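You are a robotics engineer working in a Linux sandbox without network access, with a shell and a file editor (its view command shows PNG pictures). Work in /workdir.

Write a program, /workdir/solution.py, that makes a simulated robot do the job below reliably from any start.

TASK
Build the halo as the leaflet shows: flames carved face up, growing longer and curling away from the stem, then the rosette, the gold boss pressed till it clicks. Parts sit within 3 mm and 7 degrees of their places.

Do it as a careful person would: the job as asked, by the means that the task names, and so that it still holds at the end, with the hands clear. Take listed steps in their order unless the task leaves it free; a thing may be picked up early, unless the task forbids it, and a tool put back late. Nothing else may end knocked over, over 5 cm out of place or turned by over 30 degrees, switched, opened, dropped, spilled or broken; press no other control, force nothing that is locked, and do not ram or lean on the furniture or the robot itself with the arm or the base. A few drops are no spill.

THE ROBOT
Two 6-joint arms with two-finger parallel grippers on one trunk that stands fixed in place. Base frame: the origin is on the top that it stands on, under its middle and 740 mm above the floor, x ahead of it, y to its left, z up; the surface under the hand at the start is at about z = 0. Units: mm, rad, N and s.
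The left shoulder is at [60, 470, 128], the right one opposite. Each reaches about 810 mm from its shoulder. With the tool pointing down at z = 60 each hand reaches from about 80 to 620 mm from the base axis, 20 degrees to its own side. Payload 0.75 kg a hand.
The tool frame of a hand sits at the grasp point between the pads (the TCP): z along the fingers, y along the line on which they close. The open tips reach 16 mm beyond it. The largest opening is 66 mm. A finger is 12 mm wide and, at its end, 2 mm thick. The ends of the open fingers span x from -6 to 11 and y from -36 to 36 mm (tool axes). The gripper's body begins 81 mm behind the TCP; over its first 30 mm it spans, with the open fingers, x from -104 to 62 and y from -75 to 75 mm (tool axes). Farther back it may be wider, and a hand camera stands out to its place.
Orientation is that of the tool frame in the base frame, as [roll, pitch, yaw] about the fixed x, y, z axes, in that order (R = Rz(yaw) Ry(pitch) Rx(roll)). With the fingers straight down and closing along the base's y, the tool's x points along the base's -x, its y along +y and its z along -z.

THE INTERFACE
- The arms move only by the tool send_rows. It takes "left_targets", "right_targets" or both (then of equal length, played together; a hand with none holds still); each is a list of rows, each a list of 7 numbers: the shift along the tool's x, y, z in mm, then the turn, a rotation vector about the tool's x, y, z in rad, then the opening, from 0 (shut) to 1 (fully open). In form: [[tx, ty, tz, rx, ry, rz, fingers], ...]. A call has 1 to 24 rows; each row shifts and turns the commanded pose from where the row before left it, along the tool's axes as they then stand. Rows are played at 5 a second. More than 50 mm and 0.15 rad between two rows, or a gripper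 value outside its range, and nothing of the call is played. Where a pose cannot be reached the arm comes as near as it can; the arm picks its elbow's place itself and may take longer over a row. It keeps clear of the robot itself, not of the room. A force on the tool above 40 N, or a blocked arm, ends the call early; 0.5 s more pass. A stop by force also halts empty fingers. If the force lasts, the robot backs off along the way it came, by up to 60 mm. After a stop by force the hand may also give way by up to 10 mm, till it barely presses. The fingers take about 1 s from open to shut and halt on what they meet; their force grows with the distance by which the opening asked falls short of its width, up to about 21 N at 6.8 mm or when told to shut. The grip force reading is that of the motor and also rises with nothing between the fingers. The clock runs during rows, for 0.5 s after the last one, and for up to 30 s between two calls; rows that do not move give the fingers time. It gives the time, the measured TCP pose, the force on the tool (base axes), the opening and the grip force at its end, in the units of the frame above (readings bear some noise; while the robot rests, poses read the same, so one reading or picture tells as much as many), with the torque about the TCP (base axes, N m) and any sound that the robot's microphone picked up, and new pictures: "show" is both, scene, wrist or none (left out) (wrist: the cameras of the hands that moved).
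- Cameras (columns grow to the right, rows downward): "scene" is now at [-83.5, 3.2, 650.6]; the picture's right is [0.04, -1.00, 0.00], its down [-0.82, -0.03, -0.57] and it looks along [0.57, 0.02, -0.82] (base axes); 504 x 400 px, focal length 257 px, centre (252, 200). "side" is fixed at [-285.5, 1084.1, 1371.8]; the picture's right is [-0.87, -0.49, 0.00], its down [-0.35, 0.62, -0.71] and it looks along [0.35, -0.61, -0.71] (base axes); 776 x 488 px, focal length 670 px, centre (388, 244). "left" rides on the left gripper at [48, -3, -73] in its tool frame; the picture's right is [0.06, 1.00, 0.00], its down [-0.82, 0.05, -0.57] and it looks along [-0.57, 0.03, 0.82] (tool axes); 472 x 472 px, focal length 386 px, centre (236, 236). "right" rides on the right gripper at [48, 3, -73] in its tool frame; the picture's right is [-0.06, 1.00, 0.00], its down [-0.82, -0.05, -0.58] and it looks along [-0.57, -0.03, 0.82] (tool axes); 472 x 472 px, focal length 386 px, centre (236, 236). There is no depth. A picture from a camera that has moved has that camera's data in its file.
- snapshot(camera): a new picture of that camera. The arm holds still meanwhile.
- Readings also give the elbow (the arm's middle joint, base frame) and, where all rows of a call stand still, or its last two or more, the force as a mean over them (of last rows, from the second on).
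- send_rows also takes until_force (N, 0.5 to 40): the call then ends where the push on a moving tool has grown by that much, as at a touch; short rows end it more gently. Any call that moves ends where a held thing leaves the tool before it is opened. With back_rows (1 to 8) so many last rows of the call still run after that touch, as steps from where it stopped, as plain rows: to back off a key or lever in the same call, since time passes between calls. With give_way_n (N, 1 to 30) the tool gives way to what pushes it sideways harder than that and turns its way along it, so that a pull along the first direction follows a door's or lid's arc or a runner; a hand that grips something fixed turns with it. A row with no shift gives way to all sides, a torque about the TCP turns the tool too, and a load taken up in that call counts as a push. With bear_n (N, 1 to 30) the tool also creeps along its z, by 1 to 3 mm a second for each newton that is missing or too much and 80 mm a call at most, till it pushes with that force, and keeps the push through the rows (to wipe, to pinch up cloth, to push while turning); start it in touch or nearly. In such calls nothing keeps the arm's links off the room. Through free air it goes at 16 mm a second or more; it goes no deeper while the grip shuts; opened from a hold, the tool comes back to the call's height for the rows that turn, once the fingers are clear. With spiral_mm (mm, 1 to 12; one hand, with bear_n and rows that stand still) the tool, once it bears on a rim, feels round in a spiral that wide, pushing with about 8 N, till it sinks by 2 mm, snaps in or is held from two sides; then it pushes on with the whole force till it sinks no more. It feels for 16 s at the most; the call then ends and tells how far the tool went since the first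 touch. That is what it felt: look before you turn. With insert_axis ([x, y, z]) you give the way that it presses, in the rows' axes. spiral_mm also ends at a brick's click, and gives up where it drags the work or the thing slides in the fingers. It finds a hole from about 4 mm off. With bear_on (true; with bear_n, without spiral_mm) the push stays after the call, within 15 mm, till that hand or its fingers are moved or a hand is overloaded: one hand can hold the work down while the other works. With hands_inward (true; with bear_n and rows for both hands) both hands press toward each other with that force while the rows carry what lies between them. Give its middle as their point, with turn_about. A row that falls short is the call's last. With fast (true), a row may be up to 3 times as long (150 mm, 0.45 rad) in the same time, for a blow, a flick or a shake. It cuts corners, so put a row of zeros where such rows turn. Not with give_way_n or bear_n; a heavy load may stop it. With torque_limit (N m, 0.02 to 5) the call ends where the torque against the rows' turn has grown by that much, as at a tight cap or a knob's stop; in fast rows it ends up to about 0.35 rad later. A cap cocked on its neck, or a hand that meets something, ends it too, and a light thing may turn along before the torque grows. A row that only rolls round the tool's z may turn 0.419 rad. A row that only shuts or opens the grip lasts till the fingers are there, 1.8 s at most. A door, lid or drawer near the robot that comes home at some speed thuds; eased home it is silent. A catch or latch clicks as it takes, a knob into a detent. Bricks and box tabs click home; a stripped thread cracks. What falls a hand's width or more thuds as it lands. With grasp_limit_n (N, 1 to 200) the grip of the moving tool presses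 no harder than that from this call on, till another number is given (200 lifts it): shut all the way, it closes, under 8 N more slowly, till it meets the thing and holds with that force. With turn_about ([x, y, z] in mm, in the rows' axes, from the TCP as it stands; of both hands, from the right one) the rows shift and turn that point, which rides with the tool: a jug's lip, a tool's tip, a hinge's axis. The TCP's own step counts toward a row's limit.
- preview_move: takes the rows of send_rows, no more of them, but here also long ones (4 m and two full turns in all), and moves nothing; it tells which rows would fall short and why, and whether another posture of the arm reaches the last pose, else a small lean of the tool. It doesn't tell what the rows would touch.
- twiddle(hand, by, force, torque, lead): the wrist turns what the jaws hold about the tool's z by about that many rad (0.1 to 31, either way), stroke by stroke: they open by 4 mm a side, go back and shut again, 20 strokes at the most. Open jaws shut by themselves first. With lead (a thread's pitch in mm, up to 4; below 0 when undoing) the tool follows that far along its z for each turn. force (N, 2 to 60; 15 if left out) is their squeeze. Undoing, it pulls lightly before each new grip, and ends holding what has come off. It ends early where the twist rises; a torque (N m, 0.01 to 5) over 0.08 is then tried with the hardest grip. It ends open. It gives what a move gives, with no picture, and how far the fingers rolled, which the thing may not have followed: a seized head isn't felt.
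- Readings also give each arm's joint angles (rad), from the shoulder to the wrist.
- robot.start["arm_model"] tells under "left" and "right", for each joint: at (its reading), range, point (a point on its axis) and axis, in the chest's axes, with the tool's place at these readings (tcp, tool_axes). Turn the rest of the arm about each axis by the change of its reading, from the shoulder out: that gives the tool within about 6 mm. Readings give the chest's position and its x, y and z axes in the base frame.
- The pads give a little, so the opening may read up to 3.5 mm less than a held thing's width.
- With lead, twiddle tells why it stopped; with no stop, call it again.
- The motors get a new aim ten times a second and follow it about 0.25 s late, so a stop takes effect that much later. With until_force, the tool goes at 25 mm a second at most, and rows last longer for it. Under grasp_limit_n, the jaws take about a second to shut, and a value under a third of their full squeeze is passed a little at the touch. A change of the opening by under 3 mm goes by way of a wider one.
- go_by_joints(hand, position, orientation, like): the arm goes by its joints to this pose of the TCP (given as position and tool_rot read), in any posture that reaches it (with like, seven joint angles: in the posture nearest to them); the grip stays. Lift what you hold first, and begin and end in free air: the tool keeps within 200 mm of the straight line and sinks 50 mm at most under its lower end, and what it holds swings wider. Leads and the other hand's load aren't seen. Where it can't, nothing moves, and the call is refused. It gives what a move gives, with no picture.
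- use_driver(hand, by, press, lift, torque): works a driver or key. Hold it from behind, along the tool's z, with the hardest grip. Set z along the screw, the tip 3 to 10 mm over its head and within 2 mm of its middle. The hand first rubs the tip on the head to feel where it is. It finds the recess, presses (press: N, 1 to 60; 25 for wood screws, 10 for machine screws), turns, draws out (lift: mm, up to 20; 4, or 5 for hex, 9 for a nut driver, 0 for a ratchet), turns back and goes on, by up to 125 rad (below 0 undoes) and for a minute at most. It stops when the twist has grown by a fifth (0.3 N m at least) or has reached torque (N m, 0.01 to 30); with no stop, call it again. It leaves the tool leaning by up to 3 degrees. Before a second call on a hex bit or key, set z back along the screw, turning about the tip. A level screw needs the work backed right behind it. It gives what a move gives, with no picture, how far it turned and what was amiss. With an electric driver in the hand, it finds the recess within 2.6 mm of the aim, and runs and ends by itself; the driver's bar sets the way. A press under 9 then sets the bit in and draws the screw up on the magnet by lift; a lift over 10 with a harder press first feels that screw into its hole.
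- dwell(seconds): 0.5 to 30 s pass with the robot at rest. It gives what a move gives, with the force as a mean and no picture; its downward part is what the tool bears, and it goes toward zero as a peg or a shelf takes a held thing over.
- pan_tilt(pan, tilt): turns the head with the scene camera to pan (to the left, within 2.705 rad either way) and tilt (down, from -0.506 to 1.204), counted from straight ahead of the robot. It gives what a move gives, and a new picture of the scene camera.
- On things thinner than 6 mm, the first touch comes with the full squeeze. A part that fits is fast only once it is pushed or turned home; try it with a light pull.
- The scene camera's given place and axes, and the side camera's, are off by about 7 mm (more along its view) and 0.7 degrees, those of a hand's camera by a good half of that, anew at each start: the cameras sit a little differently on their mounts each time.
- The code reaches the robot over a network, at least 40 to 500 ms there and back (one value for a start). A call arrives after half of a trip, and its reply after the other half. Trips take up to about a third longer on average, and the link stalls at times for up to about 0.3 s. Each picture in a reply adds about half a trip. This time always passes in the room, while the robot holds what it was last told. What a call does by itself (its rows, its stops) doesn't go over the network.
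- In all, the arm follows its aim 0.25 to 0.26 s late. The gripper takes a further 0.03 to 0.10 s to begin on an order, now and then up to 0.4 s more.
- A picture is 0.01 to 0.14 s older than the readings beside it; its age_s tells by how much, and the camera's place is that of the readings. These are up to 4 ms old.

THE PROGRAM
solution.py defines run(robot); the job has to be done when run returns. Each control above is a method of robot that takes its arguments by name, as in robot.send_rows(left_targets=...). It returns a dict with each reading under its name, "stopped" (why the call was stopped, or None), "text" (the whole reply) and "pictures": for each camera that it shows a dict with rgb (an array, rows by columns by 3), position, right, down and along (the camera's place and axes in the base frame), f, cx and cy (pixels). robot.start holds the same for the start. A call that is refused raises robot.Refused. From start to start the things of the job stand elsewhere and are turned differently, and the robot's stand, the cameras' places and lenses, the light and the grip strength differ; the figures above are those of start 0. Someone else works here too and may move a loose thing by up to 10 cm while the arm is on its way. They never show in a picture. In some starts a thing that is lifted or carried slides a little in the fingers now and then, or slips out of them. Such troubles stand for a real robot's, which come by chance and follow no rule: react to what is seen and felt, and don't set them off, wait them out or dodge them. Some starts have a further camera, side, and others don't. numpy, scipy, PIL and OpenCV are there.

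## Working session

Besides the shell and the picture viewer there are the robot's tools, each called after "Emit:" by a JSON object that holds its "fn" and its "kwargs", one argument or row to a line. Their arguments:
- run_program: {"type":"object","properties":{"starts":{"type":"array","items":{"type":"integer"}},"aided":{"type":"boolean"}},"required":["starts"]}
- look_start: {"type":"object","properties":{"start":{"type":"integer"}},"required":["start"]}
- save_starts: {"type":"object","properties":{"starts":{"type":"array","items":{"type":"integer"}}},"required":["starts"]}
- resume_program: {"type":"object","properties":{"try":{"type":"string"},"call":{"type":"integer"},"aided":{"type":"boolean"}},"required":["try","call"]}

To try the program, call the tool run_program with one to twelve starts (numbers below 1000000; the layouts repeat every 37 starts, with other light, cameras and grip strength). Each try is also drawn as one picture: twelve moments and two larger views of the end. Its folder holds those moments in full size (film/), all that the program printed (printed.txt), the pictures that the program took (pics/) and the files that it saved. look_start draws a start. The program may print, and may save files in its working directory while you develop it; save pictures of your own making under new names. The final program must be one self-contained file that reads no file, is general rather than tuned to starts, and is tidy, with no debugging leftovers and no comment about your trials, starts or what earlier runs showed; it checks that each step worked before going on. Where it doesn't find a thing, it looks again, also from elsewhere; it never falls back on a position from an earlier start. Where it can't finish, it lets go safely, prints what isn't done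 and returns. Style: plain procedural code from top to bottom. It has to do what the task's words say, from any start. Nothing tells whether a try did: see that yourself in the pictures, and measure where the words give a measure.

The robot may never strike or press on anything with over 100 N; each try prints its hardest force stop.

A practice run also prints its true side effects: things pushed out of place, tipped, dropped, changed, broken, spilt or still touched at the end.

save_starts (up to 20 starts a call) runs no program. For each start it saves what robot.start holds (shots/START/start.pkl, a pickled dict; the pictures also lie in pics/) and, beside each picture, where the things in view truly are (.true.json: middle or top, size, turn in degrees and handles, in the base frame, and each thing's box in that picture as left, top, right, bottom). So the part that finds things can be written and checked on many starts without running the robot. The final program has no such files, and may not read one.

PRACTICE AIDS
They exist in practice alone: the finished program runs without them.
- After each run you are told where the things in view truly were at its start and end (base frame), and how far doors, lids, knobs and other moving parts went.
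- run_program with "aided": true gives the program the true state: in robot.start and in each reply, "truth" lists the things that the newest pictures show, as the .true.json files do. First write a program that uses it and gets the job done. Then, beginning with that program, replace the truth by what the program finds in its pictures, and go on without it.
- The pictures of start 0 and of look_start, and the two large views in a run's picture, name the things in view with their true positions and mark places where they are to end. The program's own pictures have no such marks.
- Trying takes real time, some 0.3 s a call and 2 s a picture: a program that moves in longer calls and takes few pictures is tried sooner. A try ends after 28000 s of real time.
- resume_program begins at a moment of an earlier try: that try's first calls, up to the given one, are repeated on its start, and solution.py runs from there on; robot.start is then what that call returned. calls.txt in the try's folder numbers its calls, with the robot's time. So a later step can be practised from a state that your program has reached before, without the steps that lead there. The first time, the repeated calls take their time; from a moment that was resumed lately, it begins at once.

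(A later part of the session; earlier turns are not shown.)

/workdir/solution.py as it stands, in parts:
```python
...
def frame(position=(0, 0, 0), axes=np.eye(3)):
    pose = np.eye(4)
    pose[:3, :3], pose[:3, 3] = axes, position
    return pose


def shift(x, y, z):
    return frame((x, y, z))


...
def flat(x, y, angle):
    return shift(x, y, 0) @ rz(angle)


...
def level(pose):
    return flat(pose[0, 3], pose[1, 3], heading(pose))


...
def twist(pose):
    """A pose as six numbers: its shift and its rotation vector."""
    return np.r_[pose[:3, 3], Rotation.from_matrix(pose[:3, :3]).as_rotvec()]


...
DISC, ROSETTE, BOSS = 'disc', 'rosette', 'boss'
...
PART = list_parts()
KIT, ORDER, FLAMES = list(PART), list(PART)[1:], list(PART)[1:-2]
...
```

Emit:
{"fn": "run_program", "kwargs": {
  "starts": [200,201,202,203,204,205,206,207,208,209,210,211]
}}

```text
start 200: the program ran to its end; ended at 1526 s after 422 calls; force stops 0; side effects: none; picture: runs/040_start200/film.png
truly, at the start (base frame, mm): halo disc middle [187.0, 5.0, 19.0], turned 172.0 degrees; crown flame middle [323.0, -442.0, 8.0], turned -98.0 degrees; left long flame middle [333.0, 330.0, 8.0], turned -132.0 degrees; right long flame middle [380.0, -35.0, 8.0], turned -121.0 degrees; left medium flame middle [364.0, 120.0, 8.0], turned -68.0 degrees; right medium flame middle [76.0, 211.0, 8.0], turned -177.0 degrees; left short flame middle [327.0, -193.0, 8.0], turned -68.0 degrees; right short flame middle [453.0, 383.0, 8.0], turned -98.0 degrees; left tiny flame middle [239.0, 173.0, 8.0], turned 81.0 degrees; right tiny flame middle [235.0, -136.0, 8.0], turned -167.0 degrees; lotus rosette middle [431.0, -307.0, 7.0], turned -113.0 degrees; gold boss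 middle [187.0, 384.0, 9.0], turned -151.0 degrees; halo leaflet middle [552.0, 7.0, 133.0], turned -90.0 degrees
truly, at the end (base frame, mm): halo disc middle [219.0, -27.0, 19.0], turned 36.0 degrees; crown flame middle [146.0, 74.0, 8.0], turned 126.0 degrees; left long flame middle [117.0, 27.0, 8.0], turned 161.0 degrees; right long flame middle [199.0, 86.0, 8.0], turned 91.0 degrees; left medium flame middle [121.0, -30.0, 8.0], turned -163.0 degrees; right medium flame middle [252.0, 65.0, 8.0], turned 55.0 degrees; left short flame middle [155.0, -70.0, 8.0], turned -126.0 degrees; right short flame middle [279.0, 20.0, 8.0], turned 19.0 degrees; left tiny flame middle [202.0, -80.0, 8.0], turned -90.0 degrees; right tiny flame middle [275.0, -28.0, 8.0], turned -18.0 degrees; lotus rosette middle [204.0, -6.0, 23.0], turned -98.0 degrees; gold boss middle [203.0, -6.0, 38.0], turned 130.0 degrees; lantern roof middle [315.0, 545.0, 32.0], turned -90.0 degrees; bud finial middle [190.0, 450.0, 21.0], turned -90.0 degrees; battery candle middle [190.0, 650.0, 31.0], turned -90.0 degrees; lantern base middle [285.0, 790.0, 20.0], turned -90.0 degrees
The halo is built and the boss has clicked.

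start 201: the program ran to its end; ended at 1253 s after 355 calls; force stops 0; side effects: none; picture: runs/040_start201/film.png
truly, at the start (base frame, mm): halo disc middle [288.0, -15.0, 19.0], turned -93.0 degrees; crown flame middle [115.0, -155.0, 8.0], turned 57.0 degrees; left long flame middle [191.0, 343.0, 8.0], turned -118.0 degrees; right long flame middle [250.0, -140.0, 8.0], turned 17.0 degrees; left medium flame middle [134.0, 153.0, 8.0], turned -140.0 degrees; right medium flame middle [393.0, 268.0, 8.0], turned -68.0 degrees; left short flame middle [378.0, -190.0, 8.0], turned -96.0 degrees; right short flame middle [365.0, 137.0, 8.0], turned 23.0 degrees; left tiny flame middle [235.0, 132.0, 8.0], turned -165.0 degrees; right tiny flame middle [209.0, -334.0, 8.0], turned -36.0 degrees; lotus rosette middle [506.0, -440.0, 7.0], turned 159.0 degrees; gold boss middle [497.0, 327.0, 9.0], turned 35.0 degrees; lantern roof middle [365.0, 545.0, 32.0], turned -90.0 degrees; bud finial middle [240.0, 450.0, 21.0], turned -90.0 degrees; battery candle middle [240.0, 650.0, 31.0], turned -90.0 degrees; lantern base middle [335.0, 790.0, 20.0], turned -90.0 degrees
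truly, at the end (base frame, mm): halo disc middle [219.0, 9.0, 19.0], turned 112.0 degrees; crown flame middle [104.0, -37.0, 8.0], turned -158.0 degrees; left long flame middle [143.0, -76.0, 8.0], turned -122.0 degrees; right long flame middle [106.0, 18.0, 8.0], turned 166.0 degrees; left medium flame middle [199.0, -86.0, 8.0], turned -86.0 degrees; right medium flame middle [139.0, 64.0, 8.0], turned 130.0 degrees; left short flame middle [245.0, -63.0, 8.0], turned -50.0 degrees; right short flame middle [189.0, 79.0, 8.0], turned 94.0 degrees; left tiny flame middle [267.0, -20.0, 8.0], turned -15.0 degrees; right tiny flame middle [234.0, 63.0, 8.0], turned 58.0 degrees; lotus rosette middle [196.0, 0.0, 23.0], turned -113.0 degrees; gold boss middle [195.0, 0.0, 38.0], turned -13.0 degrees; bud finial middle [240.0, 450.0, 21.0], turned -90.0 degrees; lantern roof middle [365.0, 545.0, 32.0], turned -90.0 degrees; battery candle middle [240.0, 650.0, 31.0], turned -90.0 degrees; lantern base middle [335.0, 790.0, 20.0], turned -90.0 degrees
The halo is built and the boss has clicked.

start 202: the program ran to its end; ended at 1321 s after 382 calls; force stops 0; side effects: none; picture: runs/040_start202/film.png
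truly, at the start (base frame, mm): halo disc middle [260.0, 27.0, 19.0], turned 85.0 degrees; crown flame middle [134.0, -180.0, 8.0], turned -97.0 degrees; left long flame middle [335.0, 320.0, 8.0], turned -13.0 degrees; right long flame middle [123.0, -302.0, 8.0], turned -111.0 degrees; left medium flame middle [320.0, 222.0, 8.0], turned 116.0 degrees; right medium flame middle [243.0, -210.0, 8.0], turned -81.0 degrees; left short flame middle [379.0, -188.0, 8.0], turned 84.0 degrees; right short flame middle [196.0, 172.0, 8.0], turned 111.0 degrees; left tiny flame middle [164.0, 253.0, 8.0], turned -137.0 degrees; right tiny flame middle [312.0, -303.0, 8.0], turned 30.0 degrees; lotus rosette middle [410.0, 2.0, 7.0], turned -73.0 degrees; gold boss middle [82.0, 21.0, 9.0], turned 169.0 degrees; lantern roof middle [315.0, 545.0, 32.0], turned -90.0 degrees; bud finial middle [190.0, 450.0, 21.0], turned -90.0 degrees; battery candle middle [190.0, 650.0, 31.0], turned -90.0 degrees; lantern leaflet middle [568.0, 790.0, 133.0], turned -90.0 degrees
truly, at the end (base frame, mm): halo disc middle [187.0, -3.0, 19.0], turned -73.0 degrees; crown flame middle [305.0, 35.0, 8.0], turned 19.0 degrees; left long flame middle [269.0, 77.0, 8.0], turned 54.0 degrees; right long flame middle [300.0, -20.0, 8.0], turned -18.0 degrees; left medium flame middle [214.0, 91.0, 8.0], turned 90.0 degrees; right medium flame middle [263.0, -63.0, 8.0], turned -54.0 degrees; left short flame middle [166.0, 71.0, 8.0], turned 125.0 degrees; right short flame middle [212.0, -75.0, 8.0], turned -91.0 degrees; left tiny flame middle [141.0, 30.0, 8.0], turned 161.0 degrees; right tiny flame middle [168.0, -56.0, 8.0], turned -127.0 degrees; lotus rosette middle [212.0, 5.0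, 23.0], turned -28.0 degrees; gold boss middle [212.0, 5.0, 38.0], turned -119.0 degrees; lantern roof middle [315.0, 545.0, 32.0], turned -90.0 degrees; bud finial middle [190.0, 450.0, 21.0], turned -90.0 degrees; battery candle middle [190.0, 650.0, 31.0], turned -90.0 degrees; lantern base middle [285.0, 790.0, 20.0], turned -90.0 degrees
The halo is built and the boss has clicked.

start 203: the program ran to its end; ended at 1309 s after 353 calls; force stops 0; side effects: none; picture: runs/040_start203/film.png
truly, at the start (base frame, mm): halo disc middle [152.0, 42.0, 19.0], turned 169.0 degrees; crown flame middle [468.0, -450.0, 8.0], turned -95.0 degrees; left long flame middle [372.0, 265.0, 8.0], turned -152.0 degrees; right long flame middle [414.0, -302.0, 8.0], turned 159.0 degrees; left medium flame middle [269.0, 379.0, 8.0], turned 25.0 degrees; right medium flame middle [366.0, 77.0, 8.0], turned -106.0 degrees; left short flame middle [305.0, -358.0, 8.0], turned 1.0 degrees; right short flame middle [313.0, -21.0, 8.0], turned -97.0 degrees; left tiny flame middle [198.0, 238.0, 8.0], turned 88.0 degrees; right tiny flame middle [447.0, -102.0, 8.0], turned 159.0 degrees; lotus rosette middle [381.0, -202.0, 7.0], turned 112.0 degrees; gold boss middle [265.0, -186.0, 9.0], turned -144.0 degrees; lantern roof middle [365.0, 545.0, 32.0], turned -90.0 degrees; bud finial middle [240.0, 450.0, 21.0], turned -90.0 degrees; battery candle middle [240.0, 650.0, 31.0], turned -90.0 degrees; lantern base middle [335.0, 790.0, 20.0], turned -90.0 degrees
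truly, at the end (base frame, mm): halo disc middle [195.0, -6.0, 19.0], turned -75.0 degrees; crown flame middle [315.0, 27.0, 8.0], turned 16.0 degrees; left long flame middle [281.0, 70.0, 8.0], turned 52.0 degrees; right long flame middle [307.0, -28.0, 8.0], turned -20.0 degrees; left medium flame middle [226.0, 87.0, 8.0], turned 88.0 degrees; right medium flame middle [269.0, -70.0, 8.0], turned -57.0 degrees; left short flame middle [177.0, 69.0, 8.0], turned 124.0 degrees; right short flame middle [217.0, -79.0, 8.0], turned -93.0 degrees; left tiny flame middle [151.0, 29.0, 8.0], turned 160.0 degrees; right tiny flame middle [174.0, -58.0, 8.0], turned -129.0 degrees; lotus rosette middle [221.0, 1.0, 23.0], turned 151.0 degrees; gold boss middle [220.0, 1.0, 38.0], turned -127.0 degrees; bud finial middle [240.0, 450.0, 21.0], turned -90.0 degrees; lantern roof middle [365.0, 545.0, 32.0], turned -90.0 degrees; battery candle middle [240.0, 650.0, 31.0], turned -90.0 degrees; lantern base middle [335.0, 790.0, 20.0], turned -90.0 degrees
The halo is built and the boss has clicked.

start 204: the program ran to its end; ended at 1336 s after 372 calls; force stops 0; side effects: none; picture: runs/040_start204/film.png
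truly, at the start (base frame, mm): halo disc middle [267.0, 33.0, 19.0], turned -102.0 degrees; crown flame middle [272.0, -306.0, 8.0], turned -35.0 degrees; left long flame middle [552.0, 283.0, 8.0], turned 125.0 degrees; right long flame middle [432.0, 24.0, 8.0], turned 58.0 degrees; left medium flame middle [396.0, 204.0, 8.0], turned -125.0 degrees; right medium flame middle [343.0, -161.0, 8.0], turned -107.0 degrees; left short flame middle [132.0, -225.0, 8.0], turned -73.0 degrees; right short flame middle [350.0, 381.0, 8.0], turned 108.0 degrees; left tiny flame middle [192.0, 207.0, 8.0], turned 101.0 degrees; right tiny flame middle [434.0, -195.0, 8.0], turned 36.0 degrees; lotus rosette middle [163.0, -115.0, 7.0], turned -134.0 degrees; gold boss middle [276.0, 291.0, 9.0], turned -64.0 degrees; halo leaflet middle [610.0, -43.0, 133.0], turned -87.0 degrees
truly, at the end (base frame, mm): halo disc middle [187.0, -5.0, 19.0], turned -76.0 degrees; crown flame middle [307.0, 26.0, 8.0], turned 15.0 degrees; left long flame middle [274.0, 70.0, 8.0], turned 51.0 degrees; right long flame middle [298.0, -29.0, 8.0], turned -21.0 degrees; left medium flame middle [220.0, 87.0, 8.0], turned 86.0 degrees; right medium flame middle [259.0, -70.0, 8.0], turned -58.0 degrees; left short flame middle [170.0, 70.0, 8.0], turned 122.0 degrees; right short flame middle [208.0, -79.0, 8.0], turned -94.0 degrees; left tiny flame middle [143.0, 30.0, 8.0], turned 158.0 degrees; right tiny flame middle [165.0, -56.0, 8.0], turned -130.0 degrees; lotus rosette middle [212.0, 2.0, 23.0], turned -31.0 degrees; gold boss middle [212.0, 1.0, 38.0], turned -96.0 degrees; bud finial middle [240.0, 450.0, 21.0], turned -90.0 degrees; lantern roof middle [365.0, 545.0, 32.0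], turned -90.0 degrees; battery candle middle [240.0, 650.0, 31.0], turned -90.0 degrees; lantern base middle [335.0, 790.0, 20.0], turned -90.0 degrees
The halo is built and the boss has clicked.

start 205: the program ran to its end; ended at 1565 s after 425 calls; force stops 0; side effects: none; picture: runs/040_start205/film.png
truly, at the start (base frame, mm): halo disc middle [216.0, -131.0, 19.0], turned 1.0 degrees; crown flame middle [352.0, -446.0, 8.0], turned 122.0 degrees; left long flame middle [272.0, 91.0, 8.0], turned 121.0 degrees; right long flame middle [381.0, -179.0, 8.0], turned -91.0 degrees; left medium flame middle [354.0, 319.0, 8.0], turned 158.0 degrees; right medium flame middle [96.0, -8.0, 8.0], turned -95.0 degrees; left short flame middle [305.0, -293.0, 8.0], turned 128.0 degrees; right short flame middle [376.0, 188.0, 8.0], turned -155.0 degrees; left tiny flame middle [396.0, 103.0, 8.0], turned -125.0 degrees; right tiny flame middle [70.0, -268.0, 8.0], turned -158.0 degrees; lotus rosette middle [440.0, -295.0, 7.0], turned -76.0 degrees; gold boss middle [351.0, -79.0, 9.0], turned 89.0 degrees; lantern roof middle [365.0, 495.0, 32.0], turned -90.0 degrees; bud finial middle [240.0, 400.0, 21.0], turned -90.0 degrees; battery candle middle [240.0, 600.0, 31.0], turned -90.0 degrees; lantern leaflet middle [618.0, 740.0, 133.0], turned -90.0 degrees
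truly, at the end (base frame, mm): halo disc middle [202.0, -25.0, 19.0], turned -35.0 degrees; crown flame middle [273.0, 77.0, 8.0], turned 55.0 degrees; left long flame middle [219.0, 88.0, 8.0], turned 91.0 degrees; right long flame middle [302.0, 31.0, 8.0], turned 19.0 degrees; left medium flame middle [166.0, 66.0, 8.0], turned 128.0 degrees; right medium flame middle [299.0, -27.0, 8.0], turned -18.0 degrees; left short flame middle [140.0, 21.0, 8.0], turned 164.0 degrees; right short flame middle [266.0, -67.0, 8.0], turned -54.0 degrees; left tiny flame middle [146.0, -27.0, 8.0], turned -160.0 degrees; right tiny flame middle [220.0, -78.0, 8.0], turned -89.0 degrees; lotus rosette middle [217.0, -4.0, 23.0], turned -35.0 degrees; gold boss middle [217.0, -3.0, 38.0], turned 107.0 degrees; lantern roof middle [365.0, 495.0, 32.0], turned -90.0 degrees; bud finial middle [240.0, 400.0, 21.0], turned -90.0 degrees; battery candle middle [240.0, 600.0, 31.0], turned -90.0 degrees; lantern base middle [335.0, 740.0, 20.0], turned -90.0 degrees
The halo is built and the boss has clicked.

start 206: the program ran to its end; ended at 1457 s after 417 calls; force stops 0; side effects: none; picture: runs/040_start206/film.png
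truly, at the start (base frame, mm): halo disc middle [317.0, -9.0, 19.0], turned 25.0 degrees; crown flame middle [88.0, -242.0, 8.0], turned -105.0 degrees; left long flame middle [339.0, 166.0, 8.0], turned 56.0 degrees; right long flame middle [449.0, -224.0, 8.0], turned 30.0 degrees; left medium flame middle [526.0, 266.0, 8.0], turned 39.0 degrees; right medium flame middle [166.0, 282.0, 8.0], turned 76.0 degrees; left short flame middle [347.0, -341.0, 8.0], turned 17.0 degrees; right short flame middle [433.0, 339.0, 8.0], turned -34.0 degrees; left tiny flame middle [471.0, -36.0, 8.0], turned -49.0 degrees; right tiny flame middle [402.0, -412.0, 8.0], turned 169.0 degrees; lotus rosette middle [255.0, -298.0, 7.0], turned 33.0 degrees; gold boss middle [160.0, 71.0, 9.0], turned 154.0 degrees; lantern roof middle [365.0, 545.0, 32.0], turned -90.0 degrees; bud finial middle [240.0, 450.0, 21.0], turned -90.0 degrees; battery candle middle [240.0, 650.0, 31.0], turned -90.0 degrees; lantern base middle [335.0, 790.0, 20.0], turned -90.0 degrees
truly, at the end (base frame, mm): halo disc middle [181.0, -19.0, 19.0], turned -74.0 degrees; crown flame middle [301.0, 15.0, 8.0], turned 16.0 degrees; left long flame middle [266.0, 58.0, 8.0], turned 52.0 degrees; right long flame middle [294.0, -40.0, 8.0], turned -21.0 degrees; left medium flame middle [211.0, 74.0, 8.0], turned 88.0 degrees; right medium flame middle [256.0, -82.0, 8.0], turned -57.0 degrees; left short flame middle [163.0, 55.0, 8.0], turned 124.0 degrees; right short flame middle [205.0, -92.0, 8.0], turned -92.0 degrees; left tiny flame middle [137.0, 15.0, 8.0], turned 160.0 degrees; right tiny flame middle [161.0, -71.0, 8.0], turned -127.0 degrees; lotus rosette middle [207.0, -12.0, 23.0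], turned 61.0 degrees; gold boss middle [206.0, -12.0, 38.0], turned 74.0 degrees; bud finial middle [240.0, 450.0, 21.0], turned -90.0 degrees; lantern roof middle [365.0, 545.0, 32.0], turned -90.0 degrees; battery candle middle [240.0, 650.0, 31.0], turned -90.0 degrees; lantern base middle [335.0, 790.0, 20.0], turned -90.0 degrees
The halo is built and the boss has clicked.

start 207: the program ran to its end; ended at 1180 s after 339 calls; force stops 0; side effects: none; picture: runs/040_start207/film.png
truly, at the start (base frame, mm): halo disc middle [358.0, 6.0, 19.0], turned 151.0 degrees; crown flame middle [543.0, -388.0, 8.0], turned -19.0 degrees; left long flame middle [191.0, 104.0, 8.0], turned -48.0 degrees; right long flame middle [409.0, -191.0, 8.0], turned 99.0 degrees; left medium flame middle [318.0, 222.0, 8.0], turned -85.0 degrees; right medium flame middle [416.0, 194.0, 8.0], turned -70.0 degrees; left short flame middle [116.0, -103.0, 8.0], turned -158.0 degrees; right short flame middle [205.0, 230.0, 8.0], turned 101.0 degrees; left tiny flame middle [399.0, 371.0, 8.0], turned -78.0 degrees; right tiny flame middle [318.0, -220.0, 8.0], turned -47.0 degrees; lotus rosette middle [515.0, -237.0, 7.0], turned 160.0 degrees; gold boss middle [186.0, -34.0, 9.0], turned 53.0 degrees; halo leaflet middle [619.0, 51.0, 133.0], turned -89.0 degrees
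truly, at the end (base frame, mm): halo disc middle [179.0, -12.0, 19.0], turned -74.0 degrees; crown flame middle [298.0, 22.0, 8.0], turned 16.0 degrees; left long flame middle [263.0, 65.0, 8.0], turned 53.0 degrees; right long flame middle [291.0, -32.0, 8.0], turned -20.0 degrees; left medium flame middle [208.0, 81.0, 8.0], turned 88.0 degrees; right medium flame middle [253.0, -75.0, 8.0], turned -56.0 degrees; left short flame middle [160.0, 62.0, 8.0], turned 124.0 degrees; right short flame middle [202.0, -85.0, 8.0], turned -92.0 degrees; left tiny flame middle [134.0, 22.0, 8.0], turned 160.0 degrees; right tiny flame middle [159.0, -64.0, 8.0], turned -128.0 degrees; lotus rosette middle [204.0, -5.0, 23.0], turned -120.0 degrees; gold boss middle [204.0, -5.0, 38.0], turned 112.0 degrees; bud finial middle [240.0, 450.0, 21.0], turned -90.0 degrees; lantern roof middle [365.0, 545.0, 32.0], turned -90.0 degrees; battery candle middle [240.0, 650.0, 31.0], turned -90.0 degrees; lantern base middle [335.0, 790.0, 20.0], turned -90.0 degrees
The halo is built and the boss has clicked.

start 208: the program ran to its end; ended at 1462 s after 406 calls; force stops 0; side effects: none; picture: runs/040_start208/film.png
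truly, at the start (base frame, mm): halo disc middle [390.0, -55.0, 19.0], turned 9.0 degrees; crown flame middle [174.0, -81.0, 8.0], turned -158.0 degrees; left long flame middle [184.0, 96.0, 8.0], turned 0.0 degrees; right long flame middle [184.0, -3.0, 8.0], turned -4.0 degrees; left medium flame middle [295.0, 170.0, 8.0], turned -1.0 degrees; right medium flame middle [288.0, 88.0, 8.0], turned 13.0 degrees; left short flame middle [328.0, -350.0, 8.0], turned -119.0 degrees; right short flame middle [433.0, 277.0, 8.0], turned -49.0 degrees; left tiny flame middle [372.0, 383.0, 8.0], turned -91.0 degrees; right tiny flame middle [270.0, -159.0, 8.0], turned 98.0 degrees; lotus rosette middle [517.0, -371.0, 7.0], turned -33.0 degrees; gold boss middle [164.0, 263.0, 9.0], turned -78.0 degrees; halo leaflet middle [619.0, -10.0, 133.0], turned -90.0 degrees
truly, at the end (base frame, mm): halo disc middle [225.0, -22.0, 19.0], turned 32.0 degrees; crown flame middle [159.0, 83.0, 8.0], turned 123.0 degrees; left long flame middle [128.0, 37.0, 8.0], turned 158.0 degrees; right long flame middle [213.0, 92.0, 8.0], turned 87.0 degrees; left medium flame middle [128.0, -20.0, 8.0], turned -166.0 degrees; right medium flame middle [264.0, 67.0, 8.0], turned 51.0 degrees; left short flame middle [160.0, -61.0, 8.0], turned -129.0 degrees; right short flame middle [289.0, 21.0, 8.0], turned 15.0 degrees; left tiny flame middle [206.0, -75.0, 8.0], turned -94.0 degrees; right tiny flame middle [281.0, -26.0, 8.0], turned -21.0 degrees; lotus rosette middle [212.0, 0.0, 23.0], turned 33.0 degrees; gold boss middle [211.0, 0.0, 38.0], turned -82.0 degrees; bud finial middle [240.0, 450.0, 21.0], turned -90.0 degrees; lantern roof middle [365.0, 545.0, 32.0], turned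 -90.0 degrees; battery candle middle [240.0, 650.0, 31.0], turned -90.0 degrees; lantern base middle [335.0, 790.0, 20.0], turned -90.0 degrees
The halo is built and the boss has clicked.

start 209: the program ran to its end; ended at 1395 s after 393 calls; force stops 0; side effects: none; picture: runs/040_start209/film.png
truly, at the start (base frame, mm): halo disc middle [230.0, -18.0, 19.0], turned -52.0 degrees; crown flame middle [264.0, -248.0, 8.0], turned -145.0 degrees; left long flame middle [179.0, 311.0, 8.0], turned -88.0 degrees; right long flame middle [434.0, -301.0, 8.0], turned -78.0 degrees; left medium flame middle [370.0, 272.0, 8.0], turned -138.0 degrees; right medium flame middle [183.0, 173.0, 8.0], turned -24.0 degrees; left short flame middle [338.0, -360.0, 8.0], turned 126.0 degrees; right short flame middle [278.0, 295.0, 8.0], turned -149.0 degrees; left tiny flame middle [401.0, 91.0, 8.0], turned 59.0 degrees; right tiny flame middle [453.0, -149.0, 8.0], turned 11.0 degrees; lotus rosette middle [432.0, -51.0, 7.0], turned 134.0 degrees; gold boss middle [302.0, 144.0, 9.0], turned -9.0 degrees; halo leaflet middle [602.0, 73.0, 133.0], turned -90.0 degrees
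truly, at the end (base frame, mm): halo disc middle [178.0, -19.0, 19.0], turned -69.0 degrees; crown flame middle [294.0, 25.0, 8.0], turned 22.0 degrees; left long flame middle [256.0, 65.0, 8.0], turned 58.0 degrees; right long flame middle [292.0, -30.0, 8.0], turned -15.0 degrees; left medium flame middle [200.0, 76.0, 8.0], turned 94.0 degrees; right medium flame middle [258.0, -75.0, 8.0], turned -51.0 degrees; left short flame middle [153.0, 53.0, 8.0], turned 129.0 degrees; right short flame middle [208.0, -90.0, 8.0], turned -87.0 degrees; left tiny flame middle [130.0, 11.0, 8.0], turned 165.0 degrees; right tiny flame middle [162.0, -73.0, 8.0], turned -123.0 degrees; lotus rosette middle [203.0, -10.0, 23.0], turned 156.0 degrees; gold boss middle [202.0, -10.0, 38.0], turned -25.0 degrees; bud finial middle [240.0, 450.0, 21.0], turned -90.0 degrees; lantern roof middle [365.0, 545.0, 32.0], turned -90.0 degrees; battery candle middle [240.0, 650.0, 31.0], turned -90.0 degrees; lantern base middle [335.0, 790.0, 20.0], turned -90.0 degrees
The halo is built and the boss has clicked.

start 210: the program ran to its end; ended at 1492 s after 413 calls; force stops 0; side effects: none; picture: runs/040_start210/film.png
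truly, at the start (base frame, mm): halo disc middle [191.0, 37.0, 19.0], turned 142.0 degrees; crown flame middle [377.0, -303.0, 8.0], turned -46.0 degrees; left long flame middle [354.0, 50.0, 8.0], turned 79.0 degrees; right long flame middle [438.0, -184.0, 8.0], turned 58.0 degrees; left medium flame middle [321.0, 227.0, 8.0], turned -111.0 degrees; right medium flame middle [459.0, -1.0, 8.0], turned -175.0 degrees; left short flame middle [337.0, -404.0, 8.0], turned -73.0 degrees; right short flame middle [429.0, 144.0, 8.0], turned 71.0 degrees; left tiny flame middle [158.0, 224.0, 8.0], turned 27.0 degrees; right tiny flame middle [273.0, -182.0, 8.0], turned 106.0 degrees; lotus rosette middle [362.0, -78.0, 7.0], turned 33.0 degrees; gold boss middle [384.0, 359.0, 9.0], turned -13.0 degrees; lantern roof middle [365.0, 545.0, 32.0], turned -90.0 degrees; bud finial middle [240.0, 450.0, 21.0], turned -90.0 degrees; battery candle middle [240.0, 650.0, 31.0], turned -90.0 degrees; lantern base middle [335.0, 790.0, 20.0], turned -90.0 degrees
truly, at the end (base frame, mm): halo disc middle [181.0, -14.0, 19.0], turned -37.0 degrees; crown flame middle [256.0, 85.0, 8.0], turned 54.0 degrees; left long flame middle [202.0, 98.0, 8.0], turned 90.0 degrees; right long flame middle [283.0, 38.0, 8.0], turned 18.0 degrees; left medium flame middle [149.0, 78.0, 8.0], turned 125.0 degrees; right medium flame middle [278.0, -19.0, 8.0], turned -18.0 degrees; left short flame middle [121.0, 34.0, 8.0], turned 160.0 degrees; right short flame middle [244.0, -58.0, 8.0], turned -55.0 degrees; left tiny flame middle [125.0, -14.0, 8.0], turned -163.0 degrees; right tiny flame middle [196.0, -68.0, 8.0], turned -91.0 degrees; lotus rosette middle [197.0, 7.0, 23.0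], turned 52.0 degrees; gold boss middle [197.0, 7.0, 38.0], turned -49.0 degrees; bud finial middle [240.0, 450.0, 21.0], turned -90.0 degrees; lantern roof middle [365.0, 545.0, 32.0], turned -90.0 degrees; battery candle middle [240.0, 650.0, 31.0], turned -90.0 degrees; lantern base middle [335.0, 790.0, 20.0], turned -90.0 degrees
The halo is built and the boss has clicked.

start 211: the program ran to its end; ended at 1284 s after 358 calls; force stops 0; side effects: none; picture: runs/040_start211/film.png
truly, at the start (base frame, mm): halo disc middle [254.0, -63.0, 19.0], turned -2.0 degrees; crown flame middle [95.0, -294.0, 8.0], turned 118.0 degrees; left long flame middle [400.0, 95.0, 8.0], turned -101.0 degrees; right long flame middle [90.0, 58.0, 8.0], turned 96.0 degrees; left medium flame middle [253.0, 295.0, 8.0], turned 53.0 degrees; right medium flame middle [234.0, 103.0, 8.0], turned 62.0 degrees; left short flame middle [378.0, -142.0, 8.0], turned 120.0 degrees; right short flame middle [164.0, 205.0, 8.0], turned 32.0 degrees; left tiny flame middle [379.0, 206.0, 8.0], turned -123.0 degrees; right tiny flame middle [187.0, -219.0, 8.0], turned 84.0 degrees; lotus rosette middle [415.0, -328.0, 7.0], turned 139.0 degrees; gold boss middle [299.0, 97.0, 9.0], turned -174.0 degrees; halo leaflet middle [559.0, 9.0, 133.0], turned -90.0 degrees
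truly, at the end (base frame, mm): halo disc middle [196.0, -27.0, 19.0], turned -2.0 degrees; crown flame middle [200.0, 97.0, 8.0], turned 88.0 degrees; left long flame middle [148.0, 77.0, 8.0], turned 124.0 degrees; right long flame middle [250.0, 74.0, 8.0], turned 52.0 degrees; left medium flame middle [117.0, 30.0, 8.0], turned 160.0 degrees; right medium flame middle [278.0, 24.0, 8.0], turned 15.0 degrees; left short flame middle [119.0, -22.0, 8.0], turned -163.0 degrees; right short flame middle [272.0, -27.0, 8.0], turned -21.0 degrees; left tiny flame middle [150.0, -59.0, 8.0], turned -127.0 degrees; right tiny flame middle [239.0, -62.0, 8.0], turned -56.0 degrees; lotus rosette middle [197.0, -1.0, 23.0], turned 179.0 degrees; gold boss middle [196.0, -1.0, 38.0], turned -162.0 degrees; lantern roof middle [315.0, 545.0, 32.0], turned -90.0 degrees; bud finial middle [190.0, 450.0, 21.0], turned -90.0 degrees; battery candle middle [190.0, 650.0, 31.0], turned -90.0 degrees; lantern base middle [285.0, 790.0, 20.0], turned -90.0 degrees
The halo is built and the boss has clicked.
```

```bash
cd /workdir && ls runs/040_start200 runs/040_start200/film | head -40; grep -rl "truly" runs/040_start200 | head; head -5 runs/040_start200/calls.txt | cut -c1-200; cat p/dbg.py
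```

```text
runs/040_start200:
calls.txt
film
film.png
pics
printed.txt
solution.py

runs/040_start200/film:
00_0s.png
01_46s.png
02_129s.png
03_204s.png
04_369s.png
05_527s.png
06_682s.png
07_845s.png
08_1073s.png
09_1244s.png
10_1439s.png
11_1526s.png
runs/040_start200/solution.py
1 4.4 s send_rows
2 6.8 s send_rows
3 8.0 s pan_tilt
4 9.5 s pan_tilt
5 10.7 s go_by_joints
import pickle, os, time
np.set_printoptions(precision=1,suppress=True,linewidth=170)
DBG=dict(calls=0,log=[],view=None,marks=[],n=0,t0=time.time())
def dbg_note(*a):
    DBG.setdefault('file',open('log.txt','a'));print(*a,file=DBG['file'],flush=True)
def say(*a):
    dbg_note('##',DBG['calls'],*a)
def show6(e): return '[%.1f %.1f %.1f | %.1f %.1f %.1f]'%tuple(np.r_[e[:3],np.degrees(e[3:])])
def dbg_call(hand,r,complete):
    DBG['calls']+=1;dbg_truth(r)
    extra=[l for l in r['text'].split('\n') if not l.split(':')[0] in r and not l.startswith(('left','right','chest','head','time'))]
    dbg_note(DBG['calls'],hand[0],'t%.0f'%r['time'],(tool(hand)@TIP)[:3,3],'F',r[hand+'_wrist_force'],'op',r[hand+'_opening'],'P' if r.get('pictures') else '','STOP? HEARD '+str(r['heard']) if r.get('heard') else '','' if complete else 'STOP '+str(r['stopped']),' '.join(extra)[:300])
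def dbg_miss(hand,end,run=np.zeros(6)):
    A=ARM[hand];dbg_note('    miss',show6(gap(tool(hand)@TIP,tool_at(hand,end)@TIP)),'dq',1000*(A['q']-end),'lead',1000*(A['aim']-A['q']),'run',(1000*run).astype(int))
    if 0: open('slack.txt','a').write(' '.join(map(str,[SIDE[hand],int(A['hold'] is not None),*A['q'],*A['aim'],*end,*run]))+'\n')
def dbg_flush():
    v=DBG['view']
    if v is None or not DBG.get('draw',True): return
    o=cv2.resize(v['image'].astype(np.uint8),None,fx=1.5,fy=1.5,interpolation=cv2.INTER_CUBIC)
    for P,A in DBG['marks']:
        for p,a in zip((P+.5)*1.5-.5,A): cv2.circle(o,(int(round(p[0])),int(round(p[1]))),1,(0,255,255) if a else (255,0,255),-1)
    cv2.imwrite('v%03d.jpg'%DBG['n'],o[...,::-1])
def dbg_fit(v,P,A):
    if DBG['view'] is None or v['image'] is not DBG['view']['image']: DBG.update(view=v,marks=[],n=DBG['calls'])
    DBG['marks'].append((P,A));dbg_flush()
def dbg_save(tag=''):
    pickle.dump((ARM,{k:v for k,v in ROOM.items() if k not in('robot','reply')},DBG['calls']),open('state%03d.pkl'%DBG['calls'],'wb'));say('saved',tag)
def dbg_load(robot,f):
    a,r,DBG['calls']=pickle.load(open(f,'rb'));ARM.update(a);ROOM.update(r,robot=robot,reply=robot.start)
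def dbg_other(t):
    DBG['calls']+=1;dbg_note(DBG['calls'],t)
TNAME={'halo disc':DISC,'lotus rosette':ROSETTE,'gold boss':BOSS}
def dbg_pose(t):
    n=TNAME.get(t['name'],t['name']);a=np.radians(t['yaw'])
    if n==DISC: T=flat(*t['centre'][:2],a+np.pi/2)@shift(26,0,0)
    elif n not in FLAMES: T=flat(*t['centre'][:2],a)
    else: P=PART[n]['solids'][0][0];T=flat(*t['centre'][:2],a)@frame(-(P.min(0)+P.max(0))/2)
    return lifted(T,t['foot_top_z'][0])
def dbg_truth(r):
    for t in r.get('truth',[]): DBG.setdefault('truth',{})[TNAME.get(t['name'],t['name'])]=t;DBG.setdefault('first',{}).setdefault(t['name'],t)
def dbg_tell(name):
    t=DBG.get('truth',{}).get(name)
    return t and (t['centre'],t['yaw'],'tilt',t['tilt'],t['foot_top_z'])
def dbg_end():
    dbg_truth(ROOM['robot'].snapshot(camera='scene'));T=DBG.get('truth',{})
    if DISC in T:
        for n in ORDER:
            if n in T:
                e=twist(inv(place_of(n,dbg_pose(T[DISC])))@dbg_pose(T[n]))
                if n not in FLAMES: e[5]=(e[5]+np.pi/8)%(np.pi/4)-np.pi/8
                say('TRUE',n,show6(e),'tilt',T[n]['tilt'],T[n]['foot_top_z'])
    for n,t in T.items():
        if n not in KIT and n in DBG['first']:
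            d=norm(np.subtract(t['centre'],DBG['first'][n]['centre']))
            if d>2: say('TRUE MOVED',n,round(d),DBG['first'][n]['centre'],t['centre'])
    say('END real %.0f s cpu %.0f s'%(time.time()-DBG['t0'],time.process_time()))
```

View /workdir/runs/040_start200/film.png

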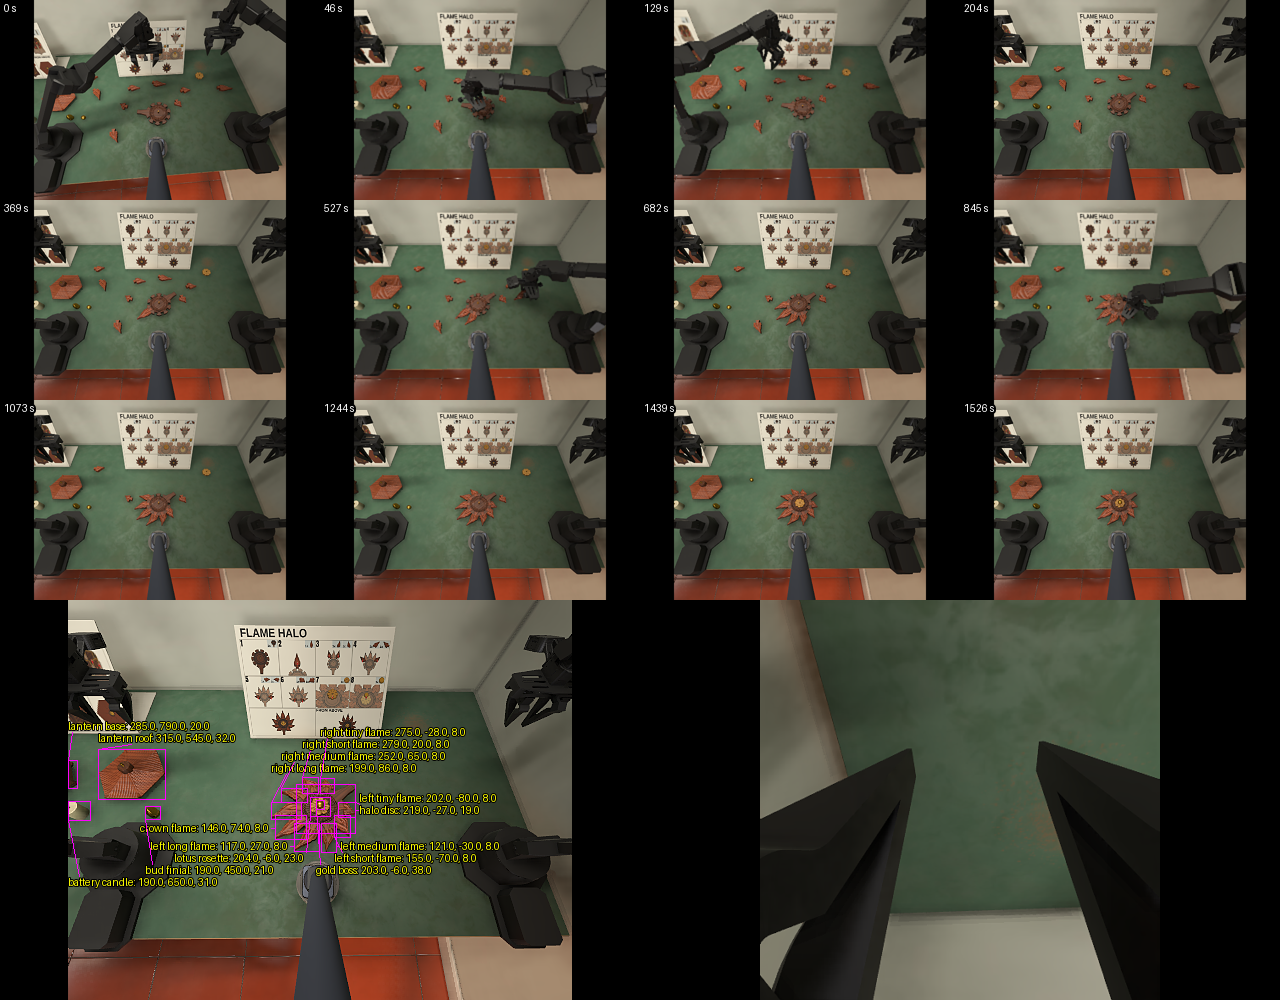

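```bash
cd /workdir && cat > chk.py <<'E'
import sys, numpy as np
import solution as S
from solution import *
def pose(n,x,y,yaw):
    a=np.radians(yaw)
    if n==DISC: return flat(x,y,a+np.pi/2)@shift(26,0,0)
    if n not in FLAMES: return flat(x,y,a)
    P=PART[n]['solids'][0][0];return flat(x,y,a)@frame(-(P.min(0)+P.max(0))/2*[1,1,0])
for line in open(sys.argv[1]):
    if not line.strip(): continue
    s,rest=line.split(':');V=np.array([[float(v) for v in p.split()] for p in rest.split(';')])
    D=pose(DISC,*V[0,[0,1,3]]);w=[];
    for n,v in zip(ORDER,V[1:]):
        e=twist(inv(D@level(PART[n]['place']))@pose(n,*v[[0,1,3]]))
        if n==ROSETTE: e[5]=(e[5]+np.pi/8)%(np.pi/4)-np.pi/8
        if n==BOSS: e[5]=0
        dz=v[2]-{ROSETTE:23,BOSS:38}.get(n,8)
        w.append((np.sqrt(e[0]**2+e[1]**2+dz**2),abs(np.degrees(e[5])),n))
    print(s,len(w),'worst %.1f mm (%s), %.1f deg'%(max(w)[0],max(w)[2],max(x[1] for x in w)))
E
cat > end040.txt <<'E'
200: 219 -27 19 36;146 74 8 126;117 27 8 161;199 86 8 91;121 -30 8 -163;252 65 8 55;155 -70 8 -126;279 20 8 19;202 -80 8 -90;275 -28 8 -18;204 -6 23 -98;203 -6 38 130
201: 219 9 19 112;104 -37 8 -158;143 -76 8 -122;106 18 8 166;199 -86 8 -86;139 64 8 130;245 -63 8 -50;189 79 8 94;267 -20 8 -15;234 63 8 58;196 0 23 -113;195 0 38 -13
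202: 187 -3 19 -73;305 35 8 19;269 77 8 54;300 -20 8 -18;214 91 8 90;263 -63 8 -54;166 71 8 125;212 -75 8 -91;141 30 8 161;168 -56 8 -127;212 5 23 -28;212 5 38 -119
203: 195 -6 19 -75;315 27 8 16;281 70 8 52;307 -28 8 -20;226 87 8 88;269 -70 8 -57;177 69 8 124;217 -79 8 -93;151 29 8 160;174 -58 8 -129;221 1 23 151;220 1 38 -127
204: 187 -5 19 -76;307 26 8 15;274 70 8 51;298 -29 8 -21;220 87 8 86;259 -70 8 -58;170 70 8 122;208 -79 8 -94;143 30 8 158;165 -56 8 -130;212 2 23 -31;212 1 38 -96
205: 202 -25 19 -35;273 77 8 55;219 88 8 91;302 31 8 19;166 66 8 128;299 -27 8 -18;140 21 8 164;266 -67 8 -54;146 -27 8 -160;220 -78 8 -89;217 -4 23 -35;217 -3 38 107
206: 181 -19 19 -74;301 15 8 16;266 58 8 52;294 -40 8 -21;211 74 8 88;256 -82 8 -57;163 55 8 124;205 -92 8 -92;137 15 8 160;161 -71 8 -127;207 -12 23 61;206 -12 38 74
207: 179 -12 19 -74;298 22 8 16;263 65 8 53;291 -32 8 -20;208 81 8 88;253 -75 8 -56;160 62 8 124;202 -85 8 -92;134 22 8 160;159 -64 8 -128;204 -5 23 -120;204 -5 38 112
208: 225 -22 19 32;159 83 8 123;128 37 8 158;213 92 8 87;128 -20 8 -166;264 67 8 51;160 -61 8 -129;289 21 8 15;206 -75 8 -94;281 -26 8 -21;212 0 23 33;211 0 38 -82
209: 178 -19 19 -69;294 25 8 22;256 65 8 58;292 -30 8 -15;200 76 8 94;258 -75 8 -51;153 53 8 129;208 -90 8 -87;130 11 8 165;162 -73 8 -123;203 -10 23 156;202 -10 38 -25
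210: 181 -14 19 -37;256 85 8 54;202 98 8 90;283 38 8 18;149 78 8 125;278 -19 8 -18;121 34 8 160;244 -58 8 -55;125 -14 8 -163;196 -68 8 -91;197 7 23 52;197 7 38 -49
211: 196 -27 19 -2;200 97 8 88;148 77 8 124;250 74 8 52;117 30 8 160;278 24 8 15;119 -22 8 -163;272 -27 8 -21;150 -59 8 -127;239 -62 8 -56;197 -1 23 179;196 -1 38 -162
E
python3 chk.py end040.txt; ls runs/040_start200/pics | tail -8; ls runs/040_start200/pics | wc -l; cut -d' ' -f4- runs/040_start200/calls.txt | sort | uniq -c; df -h . | tail -1
```

```text
200 11 worst 1.1 mm (left tiny flame), 1.0 deg
201 11 worst 1.3 mm (rosette), 1.0 deg
202 11 worst 1.4 mm (right long flame), 2.0 deg
203 11 worst 0.9 mm (rosette), 1.0 deg
204 11 worst 1.0 mm (right long flame), 1.0 deg
205 11 worst 1.5 mm (right long flame), 1.0 deg
206 11 worst 1.1 mm (left short flame), 1.0 deg
207 11 worst 1.1 mm (right long flame), 1.0 deg
208 11 worst 1.3 mm (left medium flame), 1.0 deg
209 11 worst 1.2 mm (left long flame), 1.0 deg
210 11 worst 0.9 mm (crown flame), 1.0 deg
211 11 worst 1.1 mm (right short flame), 1.0 deg
465_left.json
465_left.png
466_left.json
466_left.png
469_right.json
469_right.png
471_right.json
471_right.png
452
     25 go_by_joints
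     24 pan_tilt
    373 send_rows
/dev/vda        252G   11G   71G  13% /
```

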